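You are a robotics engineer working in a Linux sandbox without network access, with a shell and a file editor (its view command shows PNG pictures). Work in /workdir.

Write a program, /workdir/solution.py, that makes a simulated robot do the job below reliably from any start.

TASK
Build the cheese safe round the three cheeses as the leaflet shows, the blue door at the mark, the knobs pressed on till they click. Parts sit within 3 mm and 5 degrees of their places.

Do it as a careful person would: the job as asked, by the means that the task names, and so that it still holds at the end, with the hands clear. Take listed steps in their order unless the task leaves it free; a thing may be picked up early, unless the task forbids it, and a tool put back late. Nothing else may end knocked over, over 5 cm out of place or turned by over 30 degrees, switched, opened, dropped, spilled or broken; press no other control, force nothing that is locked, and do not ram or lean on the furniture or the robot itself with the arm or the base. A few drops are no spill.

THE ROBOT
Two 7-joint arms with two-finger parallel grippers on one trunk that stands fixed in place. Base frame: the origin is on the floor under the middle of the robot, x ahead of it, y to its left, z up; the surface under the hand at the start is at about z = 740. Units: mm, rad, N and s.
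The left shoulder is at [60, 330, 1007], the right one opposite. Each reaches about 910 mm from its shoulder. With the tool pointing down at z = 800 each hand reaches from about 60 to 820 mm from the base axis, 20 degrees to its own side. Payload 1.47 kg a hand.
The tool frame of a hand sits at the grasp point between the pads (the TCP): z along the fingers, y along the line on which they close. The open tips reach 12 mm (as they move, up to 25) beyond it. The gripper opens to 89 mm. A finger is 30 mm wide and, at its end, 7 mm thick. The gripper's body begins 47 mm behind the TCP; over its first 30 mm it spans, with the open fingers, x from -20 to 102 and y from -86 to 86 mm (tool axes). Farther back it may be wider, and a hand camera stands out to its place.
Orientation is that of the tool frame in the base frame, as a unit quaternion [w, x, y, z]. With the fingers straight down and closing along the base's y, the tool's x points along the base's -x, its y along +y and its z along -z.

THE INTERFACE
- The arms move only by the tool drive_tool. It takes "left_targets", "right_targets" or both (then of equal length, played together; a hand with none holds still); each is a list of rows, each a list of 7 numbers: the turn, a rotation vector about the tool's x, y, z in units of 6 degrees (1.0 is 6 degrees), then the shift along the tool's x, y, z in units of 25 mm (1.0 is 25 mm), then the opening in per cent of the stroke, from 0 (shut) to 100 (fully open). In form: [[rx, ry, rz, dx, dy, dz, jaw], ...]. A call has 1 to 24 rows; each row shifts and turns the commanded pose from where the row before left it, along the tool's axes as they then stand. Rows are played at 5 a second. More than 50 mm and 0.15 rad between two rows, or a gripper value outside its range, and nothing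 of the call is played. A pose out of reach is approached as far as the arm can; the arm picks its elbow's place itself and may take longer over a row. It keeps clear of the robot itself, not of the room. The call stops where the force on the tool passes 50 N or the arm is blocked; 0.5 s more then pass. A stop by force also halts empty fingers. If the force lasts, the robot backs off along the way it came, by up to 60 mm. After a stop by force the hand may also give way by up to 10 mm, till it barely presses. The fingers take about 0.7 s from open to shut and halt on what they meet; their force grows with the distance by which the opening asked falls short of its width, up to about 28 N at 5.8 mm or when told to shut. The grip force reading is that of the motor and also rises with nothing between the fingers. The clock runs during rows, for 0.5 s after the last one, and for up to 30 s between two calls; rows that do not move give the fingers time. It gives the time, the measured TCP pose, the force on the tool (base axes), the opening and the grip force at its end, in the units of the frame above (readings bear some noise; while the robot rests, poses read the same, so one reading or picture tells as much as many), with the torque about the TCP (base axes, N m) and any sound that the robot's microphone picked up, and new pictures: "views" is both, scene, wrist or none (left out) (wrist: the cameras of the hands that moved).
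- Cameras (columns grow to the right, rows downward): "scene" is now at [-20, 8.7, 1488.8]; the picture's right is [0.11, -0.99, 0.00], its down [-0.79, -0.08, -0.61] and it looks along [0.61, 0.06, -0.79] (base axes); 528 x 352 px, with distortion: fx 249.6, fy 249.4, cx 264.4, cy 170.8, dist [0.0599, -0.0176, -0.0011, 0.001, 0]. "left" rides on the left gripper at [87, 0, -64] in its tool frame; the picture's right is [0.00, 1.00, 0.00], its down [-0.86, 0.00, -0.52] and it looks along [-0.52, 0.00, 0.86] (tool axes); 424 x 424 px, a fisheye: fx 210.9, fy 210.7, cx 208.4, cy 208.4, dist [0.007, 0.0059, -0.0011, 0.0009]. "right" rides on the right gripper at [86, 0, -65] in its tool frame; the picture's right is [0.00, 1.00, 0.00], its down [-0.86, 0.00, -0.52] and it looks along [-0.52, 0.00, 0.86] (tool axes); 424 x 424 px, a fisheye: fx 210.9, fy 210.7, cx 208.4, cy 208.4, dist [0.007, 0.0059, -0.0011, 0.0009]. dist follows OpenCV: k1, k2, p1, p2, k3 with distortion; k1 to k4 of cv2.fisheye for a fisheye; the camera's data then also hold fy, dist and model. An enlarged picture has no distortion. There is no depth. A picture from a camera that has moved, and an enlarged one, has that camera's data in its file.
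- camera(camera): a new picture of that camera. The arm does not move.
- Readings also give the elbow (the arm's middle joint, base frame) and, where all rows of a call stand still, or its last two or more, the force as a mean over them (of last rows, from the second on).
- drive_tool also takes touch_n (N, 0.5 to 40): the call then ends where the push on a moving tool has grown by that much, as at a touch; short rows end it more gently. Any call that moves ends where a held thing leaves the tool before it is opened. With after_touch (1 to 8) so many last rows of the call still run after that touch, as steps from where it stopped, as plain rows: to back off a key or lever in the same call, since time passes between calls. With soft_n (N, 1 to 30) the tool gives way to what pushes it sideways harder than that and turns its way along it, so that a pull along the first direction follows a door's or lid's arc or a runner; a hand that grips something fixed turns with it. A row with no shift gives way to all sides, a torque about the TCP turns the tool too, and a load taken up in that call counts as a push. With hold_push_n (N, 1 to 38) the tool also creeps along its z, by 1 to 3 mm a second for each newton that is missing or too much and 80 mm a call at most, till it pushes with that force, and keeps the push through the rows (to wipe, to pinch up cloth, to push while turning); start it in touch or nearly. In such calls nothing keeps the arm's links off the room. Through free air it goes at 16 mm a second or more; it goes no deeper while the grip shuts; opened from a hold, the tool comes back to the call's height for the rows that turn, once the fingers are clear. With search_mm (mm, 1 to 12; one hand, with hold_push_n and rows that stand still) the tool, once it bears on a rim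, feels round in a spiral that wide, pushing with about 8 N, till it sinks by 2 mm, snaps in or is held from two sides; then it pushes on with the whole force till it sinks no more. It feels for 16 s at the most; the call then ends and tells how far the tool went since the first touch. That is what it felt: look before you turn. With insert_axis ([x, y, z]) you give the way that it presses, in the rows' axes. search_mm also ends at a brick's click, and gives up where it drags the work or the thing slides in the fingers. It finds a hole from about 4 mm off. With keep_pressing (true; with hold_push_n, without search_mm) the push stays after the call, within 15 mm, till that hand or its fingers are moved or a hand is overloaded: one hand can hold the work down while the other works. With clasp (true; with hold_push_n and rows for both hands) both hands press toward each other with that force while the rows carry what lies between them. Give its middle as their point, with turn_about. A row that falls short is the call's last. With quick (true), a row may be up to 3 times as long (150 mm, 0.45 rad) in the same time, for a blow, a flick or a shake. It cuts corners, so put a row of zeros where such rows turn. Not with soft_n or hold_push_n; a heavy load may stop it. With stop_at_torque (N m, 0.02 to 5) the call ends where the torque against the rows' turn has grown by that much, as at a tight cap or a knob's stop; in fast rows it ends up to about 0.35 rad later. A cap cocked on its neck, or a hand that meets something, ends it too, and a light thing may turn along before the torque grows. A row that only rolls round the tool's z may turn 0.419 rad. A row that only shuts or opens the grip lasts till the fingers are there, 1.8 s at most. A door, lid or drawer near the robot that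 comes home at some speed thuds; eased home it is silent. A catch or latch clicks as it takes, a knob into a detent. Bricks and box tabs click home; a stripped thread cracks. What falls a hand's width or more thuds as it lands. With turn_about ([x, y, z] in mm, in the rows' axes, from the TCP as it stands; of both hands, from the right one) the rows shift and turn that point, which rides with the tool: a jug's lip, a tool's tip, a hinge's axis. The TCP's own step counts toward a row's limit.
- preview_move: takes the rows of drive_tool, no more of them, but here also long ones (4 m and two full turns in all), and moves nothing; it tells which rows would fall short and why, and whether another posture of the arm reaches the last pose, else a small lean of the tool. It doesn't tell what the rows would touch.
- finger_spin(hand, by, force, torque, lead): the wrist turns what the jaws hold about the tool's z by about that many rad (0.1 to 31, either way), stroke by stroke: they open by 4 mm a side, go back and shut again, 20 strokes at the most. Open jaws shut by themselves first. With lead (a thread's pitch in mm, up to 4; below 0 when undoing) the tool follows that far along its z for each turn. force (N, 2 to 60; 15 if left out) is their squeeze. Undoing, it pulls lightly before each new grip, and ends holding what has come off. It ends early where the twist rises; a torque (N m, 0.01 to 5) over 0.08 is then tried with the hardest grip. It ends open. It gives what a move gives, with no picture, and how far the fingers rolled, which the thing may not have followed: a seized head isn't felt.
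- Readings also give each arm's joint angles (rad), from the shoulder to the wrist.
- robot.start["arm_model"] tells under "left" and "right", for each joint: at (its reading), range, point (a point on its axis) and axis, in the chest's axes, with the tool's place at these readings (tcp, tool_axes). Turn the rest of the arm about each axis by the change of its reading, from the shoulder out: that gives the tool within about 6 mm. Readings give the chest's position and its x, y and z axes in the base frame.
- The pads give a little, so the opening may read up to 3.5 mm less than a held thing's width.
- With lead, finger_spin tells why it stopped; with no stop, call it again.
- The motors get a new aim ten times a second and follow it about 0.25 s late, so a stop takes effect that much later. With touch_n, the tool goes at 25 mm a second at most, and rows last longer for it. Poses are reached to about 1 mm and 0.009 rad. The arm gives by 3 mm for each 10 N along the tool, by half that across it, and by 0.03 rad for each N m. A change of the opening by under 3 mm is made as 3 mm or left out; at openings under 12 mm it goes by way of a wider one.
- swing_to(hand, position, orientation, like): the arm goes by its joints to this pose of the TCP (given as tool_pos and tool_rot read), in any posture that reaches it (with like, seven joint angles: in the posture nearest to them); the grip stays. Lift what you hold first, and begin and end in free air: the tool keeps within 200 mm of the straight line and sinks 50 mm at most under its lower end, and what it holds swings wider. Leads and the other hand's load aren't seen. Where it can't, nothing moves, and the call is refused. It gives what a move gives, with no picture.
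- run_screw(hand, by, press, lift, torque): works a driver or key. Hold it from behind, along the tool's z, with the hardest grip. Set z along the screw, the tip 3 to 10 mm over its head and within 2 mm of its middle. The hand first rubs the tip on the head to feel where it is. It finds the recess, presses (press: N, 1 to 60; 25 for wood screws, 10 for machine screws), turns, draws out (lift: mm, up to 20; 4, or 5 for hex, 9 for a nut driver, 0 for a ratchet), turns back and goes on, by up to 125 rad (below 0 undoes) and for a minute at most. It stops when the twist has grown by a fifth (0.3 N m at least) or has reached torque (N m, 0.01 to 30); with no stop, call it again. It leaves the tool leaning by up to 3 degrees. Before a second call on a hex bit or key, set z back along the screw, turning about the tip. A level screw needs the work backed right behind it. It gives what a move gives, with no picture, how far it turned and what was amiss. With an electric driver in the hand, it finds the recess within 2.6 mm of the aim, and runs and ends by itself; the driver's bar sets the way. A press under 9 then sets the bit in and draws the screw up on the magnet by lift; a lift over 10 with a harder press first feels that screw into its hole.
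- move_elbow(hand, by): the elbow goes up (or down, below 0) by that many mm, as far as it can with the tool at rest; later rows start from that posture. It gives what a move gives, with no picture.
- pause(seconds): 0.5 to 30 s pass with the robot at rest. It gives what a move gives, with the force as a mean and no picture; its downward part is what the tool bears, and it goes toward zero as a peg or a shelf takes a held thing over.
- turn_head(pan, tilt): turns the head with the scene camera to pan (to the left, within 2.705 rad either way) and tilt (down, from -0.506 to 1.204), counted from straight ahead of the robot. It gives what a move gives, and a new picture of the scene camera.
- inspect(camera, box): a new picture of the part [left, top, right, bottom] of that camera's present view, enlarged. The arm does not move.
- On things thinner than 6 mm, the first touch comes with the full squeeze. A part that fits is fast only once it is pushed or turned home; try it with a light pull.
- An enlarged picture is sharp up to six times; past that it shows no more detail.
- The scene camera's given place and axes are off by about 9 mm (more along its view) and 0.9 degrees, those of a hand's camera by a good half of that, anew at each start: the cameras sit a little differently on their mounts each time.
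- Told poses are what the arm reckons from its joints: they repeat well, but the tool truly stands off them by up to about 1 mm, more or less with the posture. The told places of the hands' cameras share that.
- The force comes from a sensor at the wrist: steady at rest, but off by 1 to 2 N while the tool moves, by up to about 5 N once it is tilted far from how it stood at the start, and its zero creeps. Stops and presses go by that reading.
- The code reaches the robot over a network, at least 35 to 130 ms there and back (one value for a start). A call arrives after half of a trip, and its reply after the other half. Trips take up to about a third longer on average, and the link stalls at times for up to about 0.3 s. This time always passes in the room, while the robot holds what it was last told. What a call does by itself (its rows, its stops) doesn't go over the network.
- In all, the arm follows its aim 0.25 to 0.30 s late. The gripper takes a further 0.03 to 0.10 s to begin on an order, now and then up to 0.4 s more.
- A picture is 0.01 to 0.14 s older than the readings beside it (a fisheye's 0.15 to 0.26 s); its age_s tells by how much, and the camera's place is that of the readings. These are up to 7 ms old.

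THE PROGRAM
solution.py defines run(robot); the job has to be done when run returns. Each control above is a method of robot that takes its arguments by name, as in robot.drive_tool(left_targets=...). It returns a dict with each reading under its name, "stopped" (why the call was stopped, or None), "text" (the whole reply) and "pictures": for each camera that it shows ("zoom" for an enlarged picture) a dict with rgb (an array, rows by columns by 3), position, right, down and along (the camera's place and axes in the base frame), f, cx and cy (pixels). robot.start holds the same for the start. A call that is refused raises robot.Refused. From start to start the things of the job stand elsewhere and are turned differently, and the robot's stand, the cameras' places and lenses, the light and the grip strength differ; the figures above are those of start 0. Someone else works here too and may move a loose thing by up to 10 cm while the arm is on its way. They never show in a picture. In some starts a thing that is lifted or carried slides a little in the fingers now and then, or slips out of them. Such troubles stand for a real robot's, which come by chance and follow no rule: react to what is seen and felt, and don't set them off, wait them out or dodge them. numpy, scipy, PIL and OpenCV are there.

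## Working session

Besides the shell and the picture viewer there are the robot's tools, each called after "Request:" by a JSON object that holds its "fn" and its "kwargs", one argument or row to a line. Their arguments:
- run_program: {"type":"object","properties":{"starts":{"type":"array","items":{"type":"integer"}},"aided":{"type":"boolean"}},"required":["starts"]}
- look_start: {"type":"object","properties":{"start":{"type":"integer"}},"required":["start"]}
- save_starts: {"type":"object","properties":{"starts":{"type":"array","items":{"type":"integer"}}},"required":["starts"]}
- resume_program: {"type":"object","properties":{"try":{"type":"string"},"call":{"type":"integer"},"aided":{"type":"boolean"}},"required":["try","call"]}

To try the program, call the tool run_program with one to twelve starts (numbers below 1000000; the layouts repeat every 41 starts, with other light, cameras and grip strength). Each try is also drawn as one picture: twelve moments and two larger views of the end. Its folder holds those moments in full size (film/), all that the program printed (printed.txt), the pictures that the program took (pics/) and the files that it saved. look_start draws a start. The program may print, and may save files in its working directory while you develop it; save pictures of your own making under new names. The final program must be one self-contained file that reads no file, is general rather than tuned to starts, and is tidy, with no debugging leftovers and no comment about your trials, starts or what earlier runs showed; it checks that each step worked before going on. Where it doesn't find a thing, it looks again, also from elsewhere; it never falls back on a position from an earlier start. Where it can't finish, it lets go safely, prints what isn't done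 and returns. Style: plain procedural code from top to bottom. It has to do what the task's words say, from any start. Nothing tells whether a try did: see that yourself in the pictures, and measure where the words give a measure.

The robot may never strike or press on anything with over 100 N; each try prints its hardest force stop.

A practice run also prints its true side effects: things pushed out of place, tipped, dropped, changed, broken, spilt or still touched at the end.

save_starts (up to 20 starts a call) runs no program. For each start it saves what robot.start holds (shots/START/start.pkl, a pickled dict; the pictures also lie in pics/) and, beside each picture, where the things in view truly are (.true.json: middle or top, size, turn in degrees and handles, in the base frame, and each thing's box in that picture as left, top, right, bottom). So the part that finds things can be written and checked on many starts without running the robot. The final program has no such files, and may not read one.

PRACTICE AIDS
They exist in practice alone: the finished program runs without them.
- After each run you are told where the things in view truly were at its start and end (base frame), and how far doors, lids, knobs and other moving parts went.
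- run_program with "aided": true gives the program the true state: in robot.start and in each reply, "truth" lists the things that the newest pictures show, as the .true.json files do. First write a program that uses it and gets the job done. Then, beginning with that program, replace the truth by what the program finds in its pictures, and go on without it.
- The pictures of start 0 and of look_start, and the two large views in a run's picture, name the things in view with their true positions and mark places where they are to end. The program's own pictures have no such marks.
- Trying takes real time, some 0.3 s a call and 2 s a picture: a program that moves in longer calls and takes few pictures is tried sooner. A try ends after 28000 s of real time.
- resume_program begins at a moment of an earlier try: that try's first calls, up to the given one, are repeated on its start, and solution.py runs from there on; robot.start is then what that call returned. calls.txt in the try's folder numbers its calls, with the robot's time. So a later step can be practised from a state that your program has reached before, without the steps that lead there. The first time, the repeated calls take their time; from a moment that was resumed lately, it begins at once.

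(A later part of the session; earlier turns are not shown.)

View /workdir/dev/m.png

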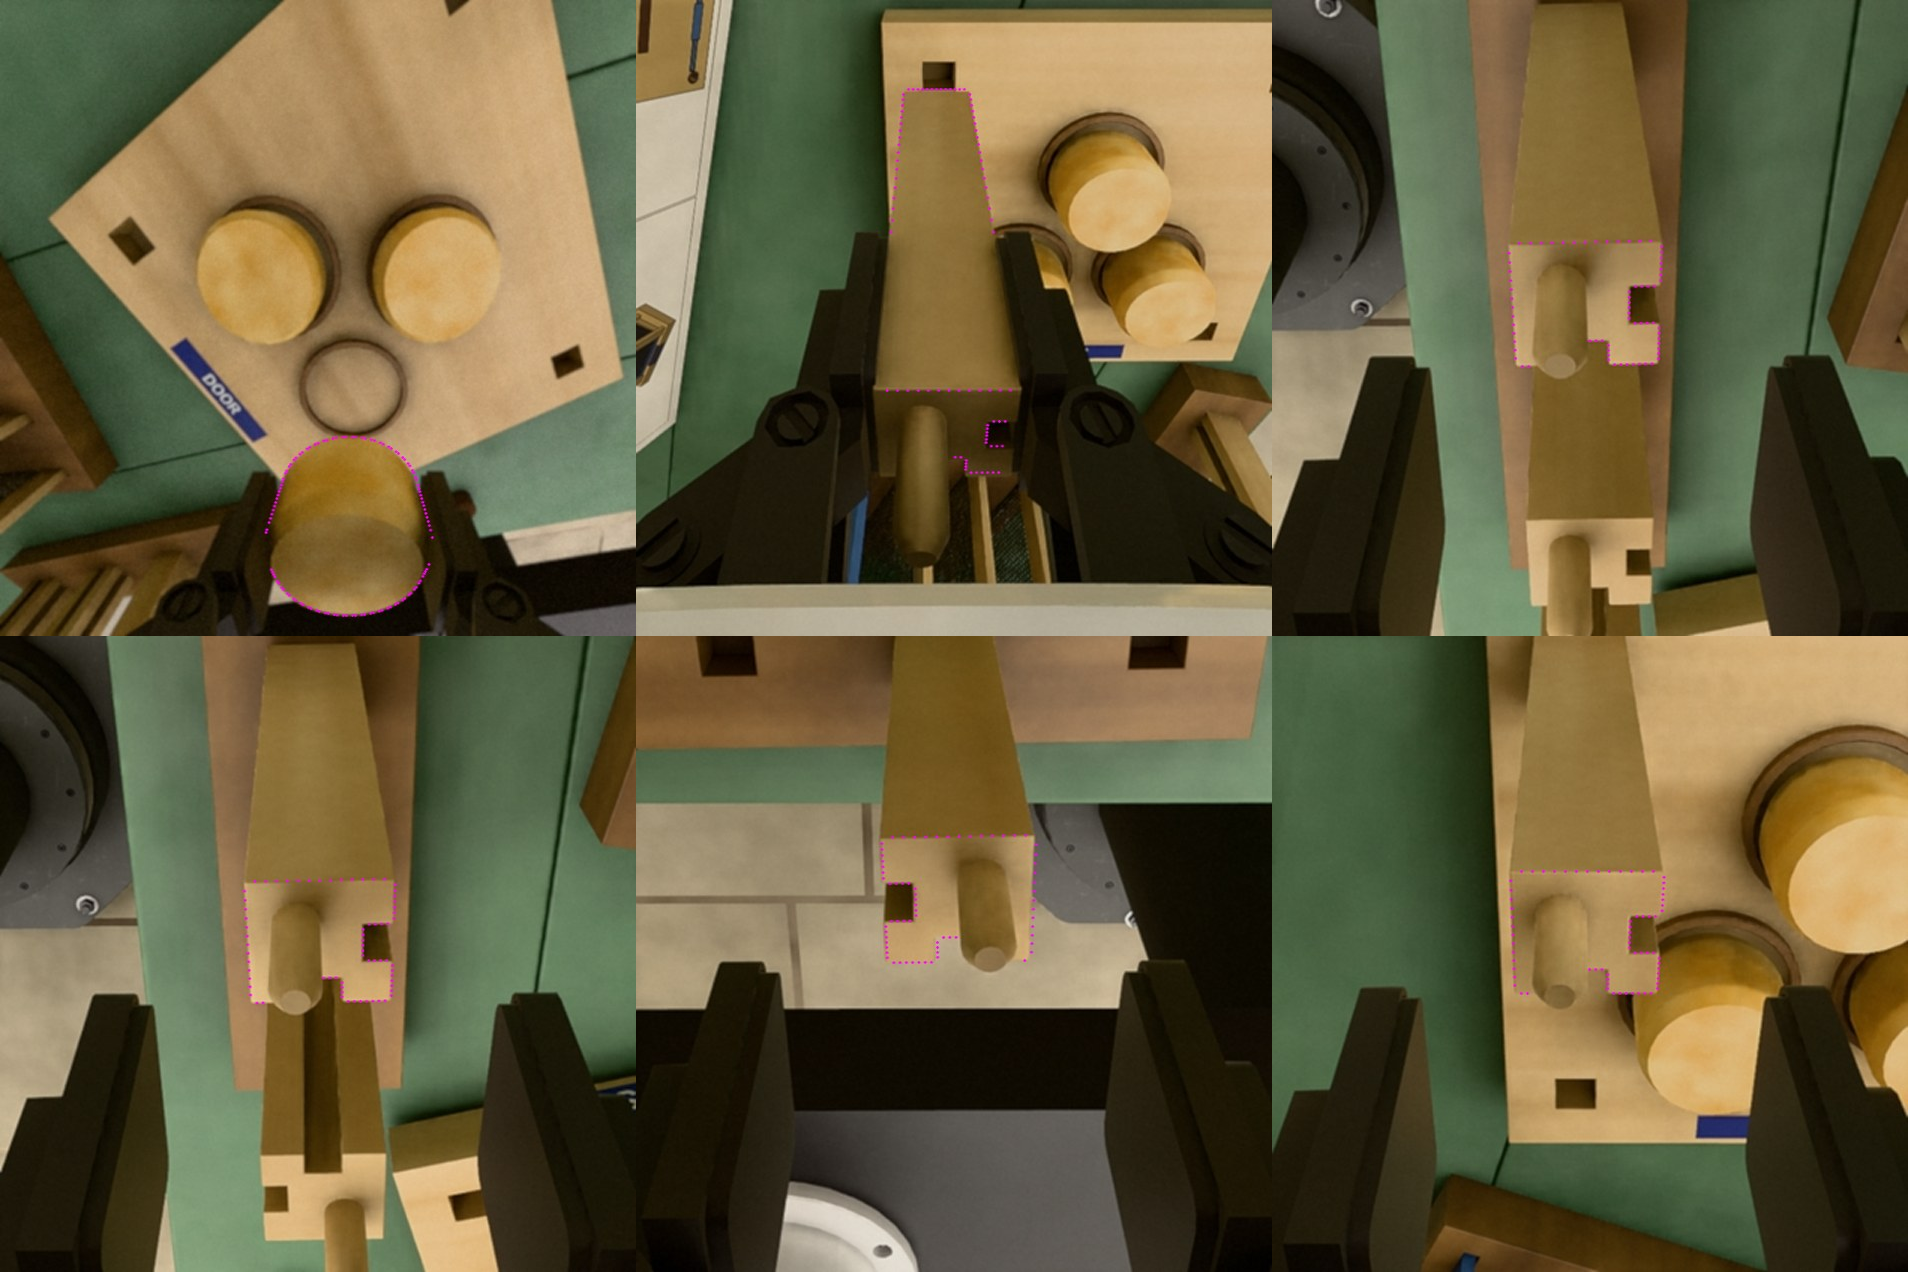

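```bash
cd /workdir && wc -l src/*.py dev/*.py && cat src/a_head.py src/b_kit.py
```

```text
  151 src/a_head.py
  109 src/b_kit.py
  216 src/c_vision.py
  154 src/d_motion.py
  206 src/e_find.py
  176 src/f_plan.py
  160 src/g_steps.py
   28 dev/a.py
   18 dev/b.py
   24 dev/geo.py
   48 dev/hooks.py
   38 dev/kin.py
   46 dev/lib0.py
    8 dev/mont.py
   14 dev/montage.py
   30 dev/off.py
   28 dev/p.py
   13 dev/r1.py
    7 dev/r2.py
   17 dev/t1.py
   11 dev/t2.py
   19 dev/t3.py
   25 dev/t4.py
   22 dev/t5.py
   22 dev/t6.py
   14 dev/t7.py
    7 dev/t8.py
 1611 total
"""Build the cheese safe: base, cheeses, posts, gauze panels, roof, knobs, door.

Lengths are in mm and angles in degrees; poses are 4 x 4 matrices in the base frame of the robot.
"""
import itertools

import cv2
import numpy as np
from scipy.optimize import least_squares
from scipy.spatial.transform import Rotation
from scipy.stats import theilslopes

TABLE = 740.0
TOP = (240, 930, -660, 630)   # the part of the table that is searched: x and y, from and to
TURNS = np.arange(-180, 180, 4)
SHOULDER = {"left": np.array([60.0, 330.0, 1007.0]), "right": np.array([60.0, -330.0, 1007.0])}
UPPER_ARM, FOREARM, WRIST_OFFSET, HAND_LENGTH = 297.7, 351.2, 76.0, 246.7
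STROKE = 88.9

link = {}     # the robot, its newest readings and the cameras' lenses
jaw = {}      # commanded opening of each hand
mount = {}    # measured error of each camera's place, as a twist
things = {}   # name -> pose of everything on the table
seat = {}     # name -> the rack or base that a thing stands in
load = {}     # hand -> name of the thing it holds, and its pose in the tool's axes


class Trouble(Exception):
    """A step did not work and cannot be repaired."""


# ---------------------------------------------------------------- geometry

def twist(values):
    """Pose from a shift and a rotation vector."""
    pose = np.eye(4)
    pose[:3, 3] = values[:3]
    pose[:3, :3] = cv2.Rodrigues(np.radians(np.array(values[3:], float)))[0]
    return pose


def untwist(pose):
    return np.r_[pose[:3, 3], np.degrees(Rotation.from_matrix(pose[:3, :3]).as_rotvec())]


def frame(x=0.0, y=0.0, z=0.0, yaw=0.0):
    return twist([x, y, z, 0, 0, yaw])


def pitch(angle):
    return twist([0, 0, 0, 0, angle, 0])


def inv(pose):
    return np.linalg.inv(pose)


def apply(pose, points):
    return np.asarray(points, float) @ pose[:3, :3].T + pose[:3, 3]


def yaw_of(pose):
    return np.degrees(np.arctan2(pose[..., 1, 0], pose[..., 0, 0]))


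def wrap(angle):
    return (angle + 180.0) % 360.0 - 180.0


def raised(pose, height):
    return frame(z=height) @ pose


def upright(pose, z):
    return frame(pose[0, 3], pose[1, 3], z, yaw_of(pose))


def apart(one, other):
    return float(np.linalg.norm(one[:2, 3] - other[:2, 3]))


def between(start, end, share):
    return start @ twist(untwist(inv(start) @ end) * share)


def ramp(value, zero, one):
    return np.clip((value - zero) / (one - zero), 0.0, 1.0)


def grip(x=0.0, y=0.0, z=0.0, yaw=0.0, tilt=0.0):
    """Tool pointing down with its camera on the side `yaw`; a positive tilt lifts the camera."""
    return frame(x, y, z, yaw) @ pitch(-tilt) @ np.diag([1.0, -1.0, -1.0, 1.0])


def box(x0, x1, y0, y1, z0, z1):
    return np.array([[x0, y0, z0], [x1, y1, z1]], float)


def polygon(corners, z):
    points = [(x, y, z) for x, y in corners]
    return list(zip(points, points[1:] + points[:1]))


def rectangle(x, y, half_x, half_y, z):
    return polygon([(x + half_x * a, y + half_y * b) for a, b in ((-1, -1), (1, -1), (1, 1), (-1, 1))], z)


def prism(corners, z0, z1):
    return polygon(corners, z0) + polygon(corners, z1) + [((x, y, z0), (x, y, z1)) for x, y in corners]


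def cuboid(solid):
    (x0, y0, z0), (x1, y1, z1) = solid
    return prism([(x0, y0), (x1, y0), (x1, y1), (x0, y1)], z0, z1)


def hole(edges):
    return [(end, start) for start, end in edges]


def circle(x, y, radius, z, count=16):
    turns = np.arange(count) * 2 * np.pi / count
    return np.c_[x + radius * np.cos(turns), y + radius * np.sin(turns), np.full(count, float(z))]


def hoop(x, y, radius, z, count=16):
    return polygon(circle(x, y, radius, z, count)[:, :2], z)


def lattice(xs, ys, zs):
    return np.array(list(itertools.product(xs, ys, zs)), float)


def skin(solids, gap):
    """Points spread over the faces of boxes."""
    points = []
    for solid in solids:
        grid = lattice(*[np.linspace(a, b, int(np.ceil((b - a) / gap)) + 1) for a, b in solid.T])
        points.append(grid[((grid == solid[0]) | (grid == solid[1])).any(1)])
    return np.vstack(points)


def distance_to(points, solids):
    """Signed distance of each point from the nearest of the (pose, box) solids."""
    nearest = np.full(np.shape(points)[:-1], 1000.0)
    for pose, solid in solids:
        out = np.abs((points - pose[:3, 3]) @ pose[:3, :3] - solid.mean(0)) - (solid[1] - solid[0]) / 2
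        nearest = np.minimum(nearest, np.linalg.norm(np.maximum(out, 0), axis=-1) + np.minimum(out.max(-1), 0))
    return nearest


# ---------------------------------------------------------------- the kit
# Each shape has its origin under its middle (a post: at its shoulder). The door side is -y.

BASE_TOP, POST_TOP, PIN_TOP, TENON = 30.0, 130.0, 151.0, 16.0
HALF_PANEL, PANEL_TOP, DOOR_FRAME, DOOR_TOP, HALF_BLOCK = 72.4, 128.0, 146.0, 166.0, 25.0
ROOF_TOP, HANDLE_TOP, CHEESE_TOP, KNOB_TOP = 10.0, 34.0, 36.0, 21.0
CHEESES, POSTS, PANELS, KNOBS = (["%s %d" % (kind, index + 1) for index in range(count)]
                                 for kind, count in (("cheese", 3), ("post", 4), ("panel", 3), ("knob", 4)))
RINGS = [(0.0, 31.5), (-36.4, -31.5), (36.4, -31.5)]
CORNERS = [(-80, -80, 0), (80, -80, 90), (80, 80, 180), (-80, 80, -90)]
PIN = (-4.0, -4.0)
POST_OUTLINE = [(-12, -12), (12, -12), (12, -3.6), (7, -3.6), (7, 3.6), (12, 3.6), (12, 12),
                (3.6, 12), (3.6, 7), (-3.6, 7), (-3.6, 12), (-12, 12)]
POSTS_IN_RACK = [frame(x, 0, 24) for x in (-90, -30, 30, 90)]
PANELS_IN_RACK = [frame(0, y, 6) for y in (-63, -21, 21, 63)]

SOLIDS = {
    "base": [box(-105, 105, -105, 105, 0, BASE_TOP)],
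    "cheese": [box(-25, 25, -10, 10, 0, CHEESE_TOP), box(-10, 10, -25, 25, 0, CHEESE_TOP),
               box(-19, 19, -19, 19, 0, CHEESE_TOP)],
    "post": [box(-12, 12, -12, 12, 0, POST_TOP), box(-8, 0, -8, 0, POST_TOP, PIN_TOP), box(-7, 7, -7, 7, -TENON, 0)],
    "panel": [box(-HALF_PANEL, HALF_PANEL, -3, 3, 0, PANEL_TOP)],
    "door": [box(-HALF_PANEL, HALF_PANEL, -3, 3, 0, DOOR_FRAME),
             box(-HALF_BLOCK, HALF_BLOCK, -7, 7, DOOR_FRAME, DOOR_TOP)],
    "roof": [box(-105, 105, -105, 105, 0, ROOF_TOP), box(-35, 35, -6, 6, ROOF_TOP, HANDLE_TOP)],
    "knob": [box(-9, 9, -9, 9, 0, KNOB_TOP)],
    "post rack": [box(-120, 120, -30, 30, 0, 24)],
    "panel rack": [box(-87, 87, -81, 81, 0, 24)],
    "leaflet": [box(-215, 215, 0, 130, 0, 100), box(-215, 215, 20, 130, 100, 200), box(-215, 215, 40, 130, 200, 310)],
}

EDGES = {
    "base": rectangle(0, 0, 105, 105, BASE_TOP) + hole(rectangle(0, -97, 35, 5.5, BASE_TOP))
    + hole([edge for x, y, _ in CORNERS for edge in rectangle(x, y, 7.6, 7.6, BASE_TOP)]),
    "post": polygon(POST_OUTLINE, POST_TOP),
    "panel": rectangle(0, 0, HALF_PANEL, 3, PANEL_TOP),
    "door": rectangle(0, 0, HALF_PANEL, 3, DOOR_FRAME) + rectangle(0, 0, HALF_BLOCK, 7, DOOR_TOP),
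    "roof": rectangle(0, 0, 105, 105, ROOF_TOP) + hole(rectangle(0, -80, 73.5, 4, ROOF_TOP))
    + hole([edge for x, y, _ in CORNERS for edge in hoop(1.05 * x, 1.05 * y, 4.6, ROOF_TOP, 12)]),
}

HELD_EDGES = {"post": prism(POST_OUTLINE, 0, POST_TOP), "panel": cuboid(SOLIDS["panel"][0]),
              "door": cuboid(SOLIDS["door"][0]) + cuboid(SOLIDS["door"][1])}
LIT = ("base", "post", "panel", "roof")
ROUND = {"cheese": [(22, 0), (25, 5), (25, 31), (22, 36)], "knob": [(9.5, 0), (9.5, 15), (4, 21)]}

SPAN = np.linspace(-95, 95, 7)
PATCHES = {
    "base": [("wood", 1.0, np.vstack([lattice([-97, 97], SPAN, [BASE_TOP]), lattice([-50, 50], [-97, 97], [BASE_TOP])])),
             ("wood", -0.5, np.vstack([lattice([-125, 125], SPAN, [15]), lattice(SPAN, [-125, 125], [15])])),
             ("blue", 0.6, lattice([-29, -24, 24, 29], [-97], [BASE_TOP])),
             ("dark", 0.6, lattice([-82, -78, 78, 82], [-82, -78, 78, 82], [BASE_TOP])),
             ("dark", 0.4, np.vstack([circle(x, y, 29, BASE_TOP + 3, 8) for x, y in RINGS]))],
    "roof": [("wood", 1.0, np.vstack([lattice(SPAN, [-97, -60, 60, 97], [ROOF_TOP]),
                                      lattice([-97, 97], [-30, 0, 30], [ROOF_TOP])])),
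             ("wood", -0.5, np.vstack([lattice([-115, 115], SPAN, [ROOF_TOP]), lattice(SPAN, [-120, 120], [ROOF_TOP])])),
             ("dark", 0.7, lattice([-28, -14, 0, 14, 28], [0], [16, 28])),
             ("wood", -0.5, lattice(np.linspace(-65, 65, 7), [-80], [ROOF_TOP]))],
    "cheese": [("warm", 0.7, np.vstack([circle(0, 0, 22, 4, 8), circle(0, 0, 22, 33, 8)])),
               ("wood", 0.5, circle(0, 0, 15, 36, 8)), ("yellow", 0.3, circle(0, 0, 20, 8, 8)),
               ("warm", -1.8, circle(0, 0, 46, 18))],
    "knob": [("dark", 1.0, np.vstack([circle(0, 0, 6, 3, 6), circle(0, 0, 6, 16, 6)])),
             ("dark", -1.5, circle(0, 0, 23, 10)), ("green", 0.5, circle(0, 0, 23, 10))],
    "post": [("wood", 1.0, lattice([-7, 7], [-7, 7], [30, 80, 128]))],
    "panel": [("wood", 1.0, np.vstack([lattice(np.linspace(-68, 68, 7), [0], [124]), lattice([-67, 67], [0], [60, 90])]))],
    "door": [("blue", 1.0, np.vstack([lattice(np.linspace(-68, 68, 7), [0], [140]), lattice([-18, 0, 18], [0], [160])]))],
    "post rack": [("dark", 1.0, lattice(np.linspace(-116, 116, 9), [-27, 27], [2, 24])),
                  ("dark", -0.5, np.vstack([lattice([-60, 0, 60], [-38, 38], [0, 24]), lattice([-128, 128], [0], [0, 24])]))],
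    "panel rack": [("dark", 1.0, skin([box(-83, 83, -77, 77, 24, 24)], 42)),
                   ("dark", -0.5, lattice([-102, 102], [-60, 0, 60], [12]))],
    "leaflet": [("white", 1.0, lattice(np.linspace(-200, 200, 11), [8], [12])),
                ("white", 0.5, lattice([-200, 0, 200], [30], [100])),
                ("white", -1.0, np.vstack([lattice(np.linspace(-200, 200, 9), [-12], [0]),
                                           lattice([-222, 222], [8], [12])]))],
}
LEAST_SCORE = {"base": 0.55, "roof": 0.6, "post rack": 0.5, "panel rack": 0.45, "leaflet": 0.5}


def kind_of(name):
    return name.rstrip(" 0123456789")


def solids_of(names):
    return [(things[name], solid) for name in names for solid in SOLIDS[kind_of(name)]]


def all_but(*names):
    return solids_of([name for name in things if name not in names])


def finger_reach(opening):
    """How far the finger tips stand beyond the tool point."""
    return np.sqrt(55.0 ** 2 - (opening / 2 - 8.6) ** 2) - 30.0


def hand_solids(opening):
    half, tip = opening / 2, finger_reach(opening)
    solids = [box(-30, 30, -53, 53, -150, -49), box(-52, -30, -20, 20, -120, -70), box(-45, 45, -45, 45, -280, -140)]
    for y0, y1, z0, z1, x in ((half, half + 7, tip - 10, tip, 15), (half, half + 11, tip - 46, tip - 10, 15),
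                              (half / 2 + 3, half + 22, tip - 56, tip - 46, 14),
                              (half / 2 + 3, half + 38, tip - 64, tip - 56, 10),
                              (half / 2 + 3, 60 + 0.31 * opening, tip - 90, tip - 64, 10)):
        solids += [box(-x, x, y0, y1, z0, z1), box(-x, x, -y1, -y0, z0, z1)]
    return solids


CAMERA_SOLIDS = [box(72, 103, -12, 12, -90, -50), box(30, 75, -6, 6, -125, -80)]
```

```bash
cd /workdir && cat src/c_vision.py src/d_motion.py
```

```text
# ---------------------------------------------------------------- seeing

def picture(raw, camera):
    told = np.eye(4)
    told[:3] = np.array([raw["right"], raw["down"], raw["along"], raw["position"]], float).T
    told[:3, :3] = Rotation.from_matrix(told[:3, :3]).as_matrix()
    hidden_by = []
    if camera in SHOULDER:
        hidden_by = [(tool(camera), solid + [[-0.5], [0.5]]) for solid in hand_solids(opening(camera))]
    soft = cv2.GaussianBlur(np.asarray(raw["rgb"], np.float32), (0, 0), 0.7)
    return dict(raw, camera=camera, told=told, soft=soft, hidden_by=hidden_by)


def eye_of(pic):
    return pic["told"] @ twist(mount[pic["camera"]])


def project(lens, eye, points):
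    local = apply(inv(eye), points)
    k = lens.get("dist")
    if lens.get("model") == "fisheye":
        radius = np.hypot(local[..., 0], local[..., 1]) + 1e-9
        angle = np.arctan2(radius, local[..., 2])
        flat = local[..., :2] * (angle * np.polyval([k[3], k[2], k[1], k[0], 1], angle ** 2) / radius)[..., None]
    else:
        flat = local[..., :2] / np.maximum(local[..., 2:], 1e-3)
        if k is not None:
            square = np.minimum((flat ** 2).sum(-1, keepdims=True), 3.0)
            flat = flat * np.polyval([k[4], k[1], k[0], 1], square)
    return flat * [lens["f"], lens.get("fy", lens["f"])] + [lens["cx"] - 0.5, lens["cy"] - 0.5]


def in_picture(pic, pixels, border=2):
    rows, columns = pic["soft"].shape[:2]
    return ((pixels > border) & (pixels < [columns - 1 - border, rows - 1 - border])).all(-1)


def sample(image, pixels):
    pixels = pixels.astype(np.float32)
    return cv2.remap(image, pixels[..., 0], pixels[..., 1], cv2.INTER_LINEAR, borderMode=cv2.BORDER_REPLICATE)


def hidden(points, eye, solids):
    """Which points lie behind one of the solids."""
    result = np.zeros(len(points), bool)
    for pose, solid in solids:
        back = inv(pose)
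        start = apply(back, points)
        way = apply(back, eye[:3, 3]) - start + 1e-9
        low, high = (solid[0] + 0.1 - start) / way, (solid[1] - 0.1 - start) / way
        result |= np.maximum(np.minimum(low, high).max(1), 0) < np.minimum(np.maximum(low, high).min(1), 1)
    return result


def colours(pic):
    """Maps from 0 to 1 of the kit's colours, judged against the green of the table."""
    if "colours" not in pic:
        tone = np.log(pic["soft"] + 8.0)
        green = (tone[..., 1] - tone[..., 0] > 0.13) & (tone[..., 1] - tone[..., 2] > 0.1) & (tone[..., 1] > 3.8)
        if green.mean() > 0.02:
            link["green", pic["camera"]] = np.median(tone[green], 0)
        tone = tone - link.get(("green", pic["camera"]), np.log([98.0, 133.0, 100.0]))
        red, blue, light = tone[..., 0] - tone[..., 1], tone[..., 2] - tone[..., 1], tone[..., 1]
        warm = ramp(red, 0.2, 0.34) * ramp(red - blue, 0.25, 0.4)
        wood = warm * ramp(light, -0.25, -0.05) * ramp(red, 0.8, 0.65)
        maps = {"green": ramp(red, 0.25, 0.12) * ramp(blue, 0.3, 0.18) * ramp(light, -1.1, -0.8),
                "warm": warm, "wood": wood, "dark": (warm - wood) * ramp(red, 0.4, 0.55),
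                "yellow": warm * ramp(blue, -0.12, -0.22) * ramp(light, -0.5, -0.3) * ramp(red, 0.7, 0.6),
                "blue": ramp(blue - red, 0.25, 0.45) * ramp(blue, 0.25, 0.4),
                "white": ramp(red, 0.12, 0.22) * ramp(blue, 0.08, 0.18) * ramp(light, 0.0, 0.2)}
        pic["colours"] = {name: image.astype(np.float32) for name, image in maps.items()}
    return pic["colours"]


def plan_view(pics, colour, xs, ys, z):
    """One colour as seen on a level plane; later pictures cover earlier ones."""
    points = np.stack(np.meshgrid(xs, ys, [z], indexing="ij"), -1)[:, :, 0]
    layer = np.zeros(points.shape[:2], np.float32)
    for pic in pics:
        pixels = project(pic, eye_of(pic), points)
        layer = np.where(in_picture(pic, pixels), sample(colours(pic)[colour], pixels), layer)
    return layer


def spot(pics, patches, area, yaws=(0.0,), count=1, gap=3.0, z=TABLE):
    """The best places (score, pose) within an area for a pattern of coloured patches."""
    pad = int(max(np.abs(points[:, :2]).sum(1).max() for _, _, points in patches) / gap) + 2
    xs, ys = (np.arange(low - pad * gap, high + (pad + 1) * gap, gap) for low, high in (area[:2], area[2:]))
    rows, columns = len(xs) - 2 * pad, len(ys) - 2 * pad
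    layers = {key: plan_view(pics, key[0], xs, ys, z + key[1])
              for key in {(colour, height) for colour, _, points in patches for height in points[:, 2]}}
    best, best_yaw = np.full((rows, columns), -9.0), np.zeros((rows, columns))
    for yaw in yaws:
        score = np.zeros((rows, columns), np.float32)
        for colour, weight, points in patches:
            cells = np.rint(apply(frame(yaw=yaw), points)[:, :2] / gap).astype(int) + pad
            for (i, j), height in zip(cells, points[:, 2]):
                score += layers[colour, height][i:i + rows, j:j + columns] * np.float32(weight / len(points))
        score = cv2.GaussianBlur(score, (0, 0), 0.7)
        best_yaw[score > best] = yaw
        best = np.maximum(best, score)
    best /= sum(weight for _, weight, _ in patches if weight > 0)
    size = 1.5 * min(np.linalg.norm(points[:, :2], axis=1).max() for _, _, points in patches) + 8
    found = []
    for _ in range(count):
        i, j = np.unravel_index(best.argmax(), best.shape)
        found.append((float(best[i, j]), frame(xs[i + pad], ys[j + pad], z, best_yaw[i, j])))
        best[np.hypot(*np.ogrid[-i:rows - i, -j:columns - j]) * gap < size] = -9.0
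    return found


def outline(pic, kind, pose, edges, others):
    """Visible points along the edges of a shape, in its own axes, each with its edge's direction."""
    eye = eye_of(pic)
    if edges is None:
        rim = np.vstack([circle(0, 0, radius, z, 48) for radius, z in ROUND[kind]])
        rim = rim[cv2.convexHull(project(pic, eye, apply(pose, rim)).astype(np.float32), returnPoints=False)[:, 0]]
        edges, own = list(zip(rim, np.roll(rim, 1, 0))), []
    else:
        own = [(pose, solid) for solid in SOLIDS[kind]]
    edges = np.array(edges, float)
    lengths = np.linalg.norm(edges[:, 1] - edges[:, 0], axis=1)
    counts = np.clip(lengths / 1.2, 1, 10 + lengths / 8).astype(int)
    which = np.repeat(np.arange(len(edges)), counts)
    share = np.concatenate([(np.arange(count) + 1.0) / (count + 1) for count in counts])
    way = (edges[:, 1] - edges[:, 0])[which]
    points = edges[which, 0] + share[:, None] * way
    world = apply(pose, points)
    seen = in_picture(pic, project(pic, eye, world), 4) & ~hidden(world, eye, own + others + pic["hidden_by"])
    return points[seen], (way / lengths[which, None])[seen]


def edge_profiles(pic, pose, points, ways, reach, lit=False):
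    """Pixels and normals of edge points, and the contrast at each half pixel along the normals.
    With `lit`, an edge counts in full only if its left side is the lighter one."""
    eye = eye_of(pic)
    pixels = project(pic, eye, apply(pose, points))
    along = project(pic, eye, apply(pose, points + 0.1 * ways)) - pixels
    along /= np.linalg.norm(along, axis=1, keepdims=True) + 1e-12
    normals = along[:, ::-1] * [1, -1]
    line = pixels[:, None] + np.arange(-2 * reach - 1, 2 * reach + 2)[None, :, None] * normals[:, None] / 2
    tone = sum(sample(pic["soft"], line + side * along[:, None]) for side in (-1.5, 0, 1.5)) / 360
    step = tone[:, 2:] - tone[:, :-2]
    return pixels, normals, np.linalg.norm(step, axis=2) * np.where(lit & (step[..., 0] < 0), 0.03, 1.0)


def sensitivity(pic, pose, points, normals):
    """How far each edge point moves across its edge, in pixels, per mm or degree of the shape."""
    eye = eye_of(pic)
    pixels = project(pic, eye, apply(pose, points))
    return np.stack([((project(pic, eye, apply(pose @ twist(step), points)) - pixels) * normals).sum(1) / 0.01
                     for step in 0.01 * np.eye(6)], 1)


def edge_matches(pic, pose, points, ways, reach, lit):
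    """Edge points with the pixel and normal of the edge found next to each."""
    pixels, normals, contrast = edge_profiles(pic, pose, points, ways, reach, lit)
    peak = (contrast[:, 1:-1] >= contrast[:, :-2]) & (contrast[:, 1:-1] > contrast[:, 2:])
    nearness = np.exp(-(np.arange(1 - 2 * reach, 2 * reach) / (1.5 * reach)) ** 2)
    strength = contrast[:, 1:-1] * peak
    index, rows = (np.sqrt(strength) * nearness).argmax(1), np.arange(len(points))
    before, middle, after = (contrast[rows, index + shift] for shift in range(3))
    offset = (index + 1 - 2 * reach + 0.5 * (before - after) / np.minimum(before - 2 * middle + after, -1e-6)) / 2
    good = strength[rows, index] > 0.025
    return points[good], (pixels + offset[:, None] * normals)[good], normals[good]


def fit(pics, kind, pose, span, slack=None, edges=None, others=(), pivot=np.eye(4)):
    """Lay a shape's edges on the pictures. It is searched within `span` (a twist about `pivot`), then eased
    in within `slack`. Gives the pose and the share of its visible edges that was found."""
    lit = edges is None and kind in LIT
    edges = EDGES.get(kind) if edges is None else edges
    span = np.array(span, float)
    free = np.flatnonzero(span)
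    slack = span if slack is None else np.array(slack, float)

    def views(at):
        shapes = [(pic, *outline(pic, kind, at @ inv(pivot), edges, list(others))) for pic in pics]
        return [(pic, apply(inv(pivot), points), ways @ pivot[:3, :3]) for pic, points, ways in shapes if len(points)]

    pose = pose @ pivot
    for scale, steps in ((1.0, 21), (0.2, 11)):
        tries = np.zeros((steps ** len(free), 6))
        tries[:, free] = list(itertools.product(*[np.linspace(-scale, scale, steps) * span[i] for i in free]))
        score = -1e-6 * np.abs(tries).sum(1)
        for pic, points, ways in views(pose):
            moves = sensitivity(pic, pose, points, edge_profiles(pic, pose, points, ways, 1)[1])
            far = np.abs(moves) @ span * scale
            reach = int(min(far.max(), 150)) + 3
            contrast = edge_profiles(pic, pose, points, ways, reach, lit)[2]
            width = max(0.7, np.median(far) / (steps - 1))
            contrast = cv2.dilate(contrast / (contrast + 0.1), np.ones((1, 2 * int(width) + 1), np.uint8))
            contrast = cv2.GaussianBlur(contrast, (0, 0), width, sigmaY=0.01)
            for row, move in zip(contrast, moves):
                score += row[np.clip(np.rint(2 * (tries @ move + reach)).astype(int), 0, len(row) - 1)]
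        pose = pose @ twist(tries[score.argmax()])
    start, share = pose, 0.0
    for reach in (4, 3, 2, 2):
        rows, misses, total = [np.zeros((0, 6))], [np.zeros(0)], 0
        for pic, points, ways in views(pose):
            total += len(points)
            points, pixels, normals = edge_matches(pic, pose, points, ways, reach, lit)
            rows.append(sensitivity(pic, pose, points, normals))
            misses.append(((pixels - project(pic, eye_of(pic), apply(pose, points))) * normals).sum(1))
        rows, misses = np.vstack(rows) * slack, np.concatenate(misses)
        if len(misses) < 12:
            return pose @ inv(pivot), 0.0
        moved, step = untwist(inv(start) @ pose) / np.maximum(slack, 1e-3) * (slack > 0), np.zeros(6)
        for _ in range(6):
            weights = 1 / (1 + ((misses - rows @ step) / (0.2 * reach)) ** 2) ** 2
            step = np.linalg.solve((rows.T * weights) @ rows + np.eye(6), (rows.T * weights) @ misses - moved)
        pose = pose @ twist(step * slack)
        share = np.count_nonzero(np.abs(misses - rows @ step) < 1.0) / total
    return pose @ inv(pivot), share


# ---------------------------------------------------------------- moving

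def call(command, **arguments):
    reply = getattr(link["robot"], command)(**arguments)
    link["now"].update(reply)
    return reply


def tool(hand):
    pose = frame(*link["now"][hand + "_tool_pos"])
    pose[:3, :3] = Rotation.from_quat(np.roll(link["now"][hand + "_tool_rot"], -1)).as_matrix()
    return pose


def opening(hand):
    return link["now"][hand + "_gripper_width"]


def force(hand):
    return np.array(link["now"][hand + "_contact_force"], float)


def wrist_of(hand, pose):
    return pose[..., :3, 3] - HAND_LENGTH * pose[..., :3, 2] - SHOULDER[hand]


def heading(hand, pose):
    wrist = wrist_of(hand, pose)
    return np.degrees(np.arctan2(wrist[..., 1], wrist[..., 0]))


def wrist_turn(hand, pose):
    return wrap(yaw_of(pose) - heading(hand, pose))


def spare_reach(hand, pose):
    wrist = wrist_of(hand, pose)
    along = (wrist * pose[..., :3, 2]).sum(-1)
    return UPPER_ARM + FOREARM - np.hypot(along, np.sqrt((wrist ** 2).sum(-1) - along ** 2) - WRIST_OFFSET)


def within_reach(hand, pose, spare=6.0):
    """The pose, drawn level toward the shoulder as far as the arm needs."""
    inward = frame(yaw=heading(hand, pose))[:3, 0]
    for _ in range(8):
        pose = frame(*inward * min(spare_reach(hand, pose) - spare, 0.0)) @ pose
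    return pose


def swing(hand, pose):
    """Go by the joints to a pose, in the plain posture with the elbow up."""
    wrist, side = wrist_of(hand, pose), np.sign(SHOULDER[hand][1])
    out = np.hypot(*wrist[:2]) - WRIST_OFFSET
    span, lean = np.hypot(out, wrist[2]), np.arctan2(out, wrist[2])
    upper = lean - np.arccos((UPPER_ARM ** 2 + span ** 2 - FOREARM ** 2) / (2 * UPPER_ARM * span)) - 0.177
    fore = lean + np.arccos((FOREARM ** 2 + span ** 2 - UPPER_ARM ** 2) / (2 * FOREARM * span)) + 0.223
    like = [-side * np.radians(heading(hand, pose)), upper, 0.0, fore - upper, 0.0, np.pi - fore,
            side * np.radians(wrist_turn(hand, pose))]
    call("swing_to", hand=hand, position=pose[:3, 3].tolist(), like=[float(angle) for angle in like],
         orientation=np.roll(Rotation.from_matrix(pose[:3, :3]).as_quat(), 1).tolist())


def drive(hand, poses, pace=40.0, **options):
    """Take the tool from where it stands through the poses, `pace` mm a row. Tells why it stopped, if it did."""
    rows, here = [], tool(hand)
    for pose in poses:
        whole = untwist(inv(here) @ pose)
        count = int(max(np.linalg.norm(whole[:3]) / pace, np.linalg.norm(whole[3:]) / min(8.4, pace / 2))) + 1
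        marks = [between(here, pose, index / count) for index in range(count + 1)]
        for before, after in zip(marks, marks[1:]):
            step = untwist(inv(before) @ after)
            rows.append(np.r_[step[3:] / 6, step[:3] / 25, np.clip(100 * jaw[hand] / STROKE, 0, 100)].tolist())
        here = pose
    for first in range(0, len(rows), 24):
        stopped = call("drive_tool", **{hand + "_targets": rows[first:first + 24]}, **options)["stopped"]
        if stopped:
            return stopped
    return None


def rise(hand, height, pace=20.0, **options):
    return drive(hand, [raised(tool(hand), height)], pace, **options)


def set_jaw(hand, width):
    jaw[hand] = width
    drive(hand, [tool(hand)])


def body_of(hand, width=None):
    """Points on the hand and on what it holds, in the tool's axes."""
    points = skin(hand_solids(opening(hand) if width is None else width) + CAMERA_SOLIDS, 16.0)
    if hand in load:
        name, held = load[hand]
        points = np.vstack([points, apply(held, skin(SOLIDS[kind_of(name)], 12.0))])
    return points


def room_for(body, pose, solids):
    """How far points that ride with the tool stay from the solids, up to 60 mm."""
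    points = apply(pose, body)
    tops = [apply(place, solid)[:, 2].max() for place, solid in solids]
    points = points[points[:, 2] < max(tops, default=0.0) + 60]
    near = [(place, solid) for place, solid in solids
            if apart(place, pose) < 240 + np.abs(solid[:, :2]).max(0).sum()]
    return float(np.min(distance_to(points, near), initial=60.0))


def column(hand, pose, height):
    """Poses from one straight up to a height, bent toward the shoulder where the arm ends."""
    spare = min(6.0, spare_reach(hand, pose))
    return [within_reach(hand, raised(pose, up), spare)
            for up in np.linspace(0, height - pose[2, 3], int((height - pose[2, 3]) / 38) + 2)]


def crossing(hand, start, end):
    """Poses between two, turning the way that the wrist allows."""
    turn = wrist_turn(hand, end) - wrist_turn(hand, start) + heading(hand, end) - heading(hand, start)
    count = int(max(np.linalg.norm(end[:3, 3] - start[:3, 3]) / 38, abs(turn) / 7.5)) + 1
    unturned = end.copy()
    unturned[:3, :3] = frame(yaw=-turn)[:3, :3] @ end[:3, :3]
    poses = [between(start, unturned, index / count) for index in range(count + 1)]
    for index, pose in enumerate(poses):
        pose[:3, :3] = frame(yaw=turn * index / count)[:3, :3] @ pose[:3, :3]
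    return [within_reach(hand, pose, min(6.0, spare_reach(hand, start), spare_reach(hand, end))) for pose in poses]


def travel(hand, goal):
    """Go to a pose by the lowest way that is clear of everything."""
    start, body, solids = tool(hand), body_of(hand), all_but()
    at_ends = min(room_for(body, start, solids), room_for(body, goal, solids))
    ways = []
    for height in max(start[2, 3], goal[2, 3]) + np.array([0, 20, 45, 75, 110, 150, 200, 260, 320]):
        up, down = column(hand, start, height), column(hand, goal, height)[::-1]
        across = crossing(hand, up[-1], down[0])
        short = len(across) <= 3 and height == max(start[2, 3], goal[2, 3])
        spare = min(min(room_for(body, pose, solids) for pose in across) - (min(at_ends - 1, 20) if short else 20),
                    min(room_for(body, pose, solids) for pose in up + down) - min(at_ends - 1, 8))
        ways.append((spare, up + across + down))
        if spare >= 0 or height > 1150:
            break
    spare, poses = max(ways, key=lambda way: way[0])
    if spare < -6:
        raise Trouble("no clear way for the %s hand" % hand)
    poses = [pose for before, pose in zip([start] + poses, poses) if not np.allclose(before, pose, atol=1e-3)]
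    if drive(hand, poses) or np.linalg.norm(tool(hand)[:3, 3] - goal[:3, 3]) > 8:
        raise Trouble("the %s hand was stopped on its way" % hand)


def park_pose(hand):
    side = np.sign(SHOULDER[hand][1])
    return grip(300, 500 * side, 1100, 90 * side)
```

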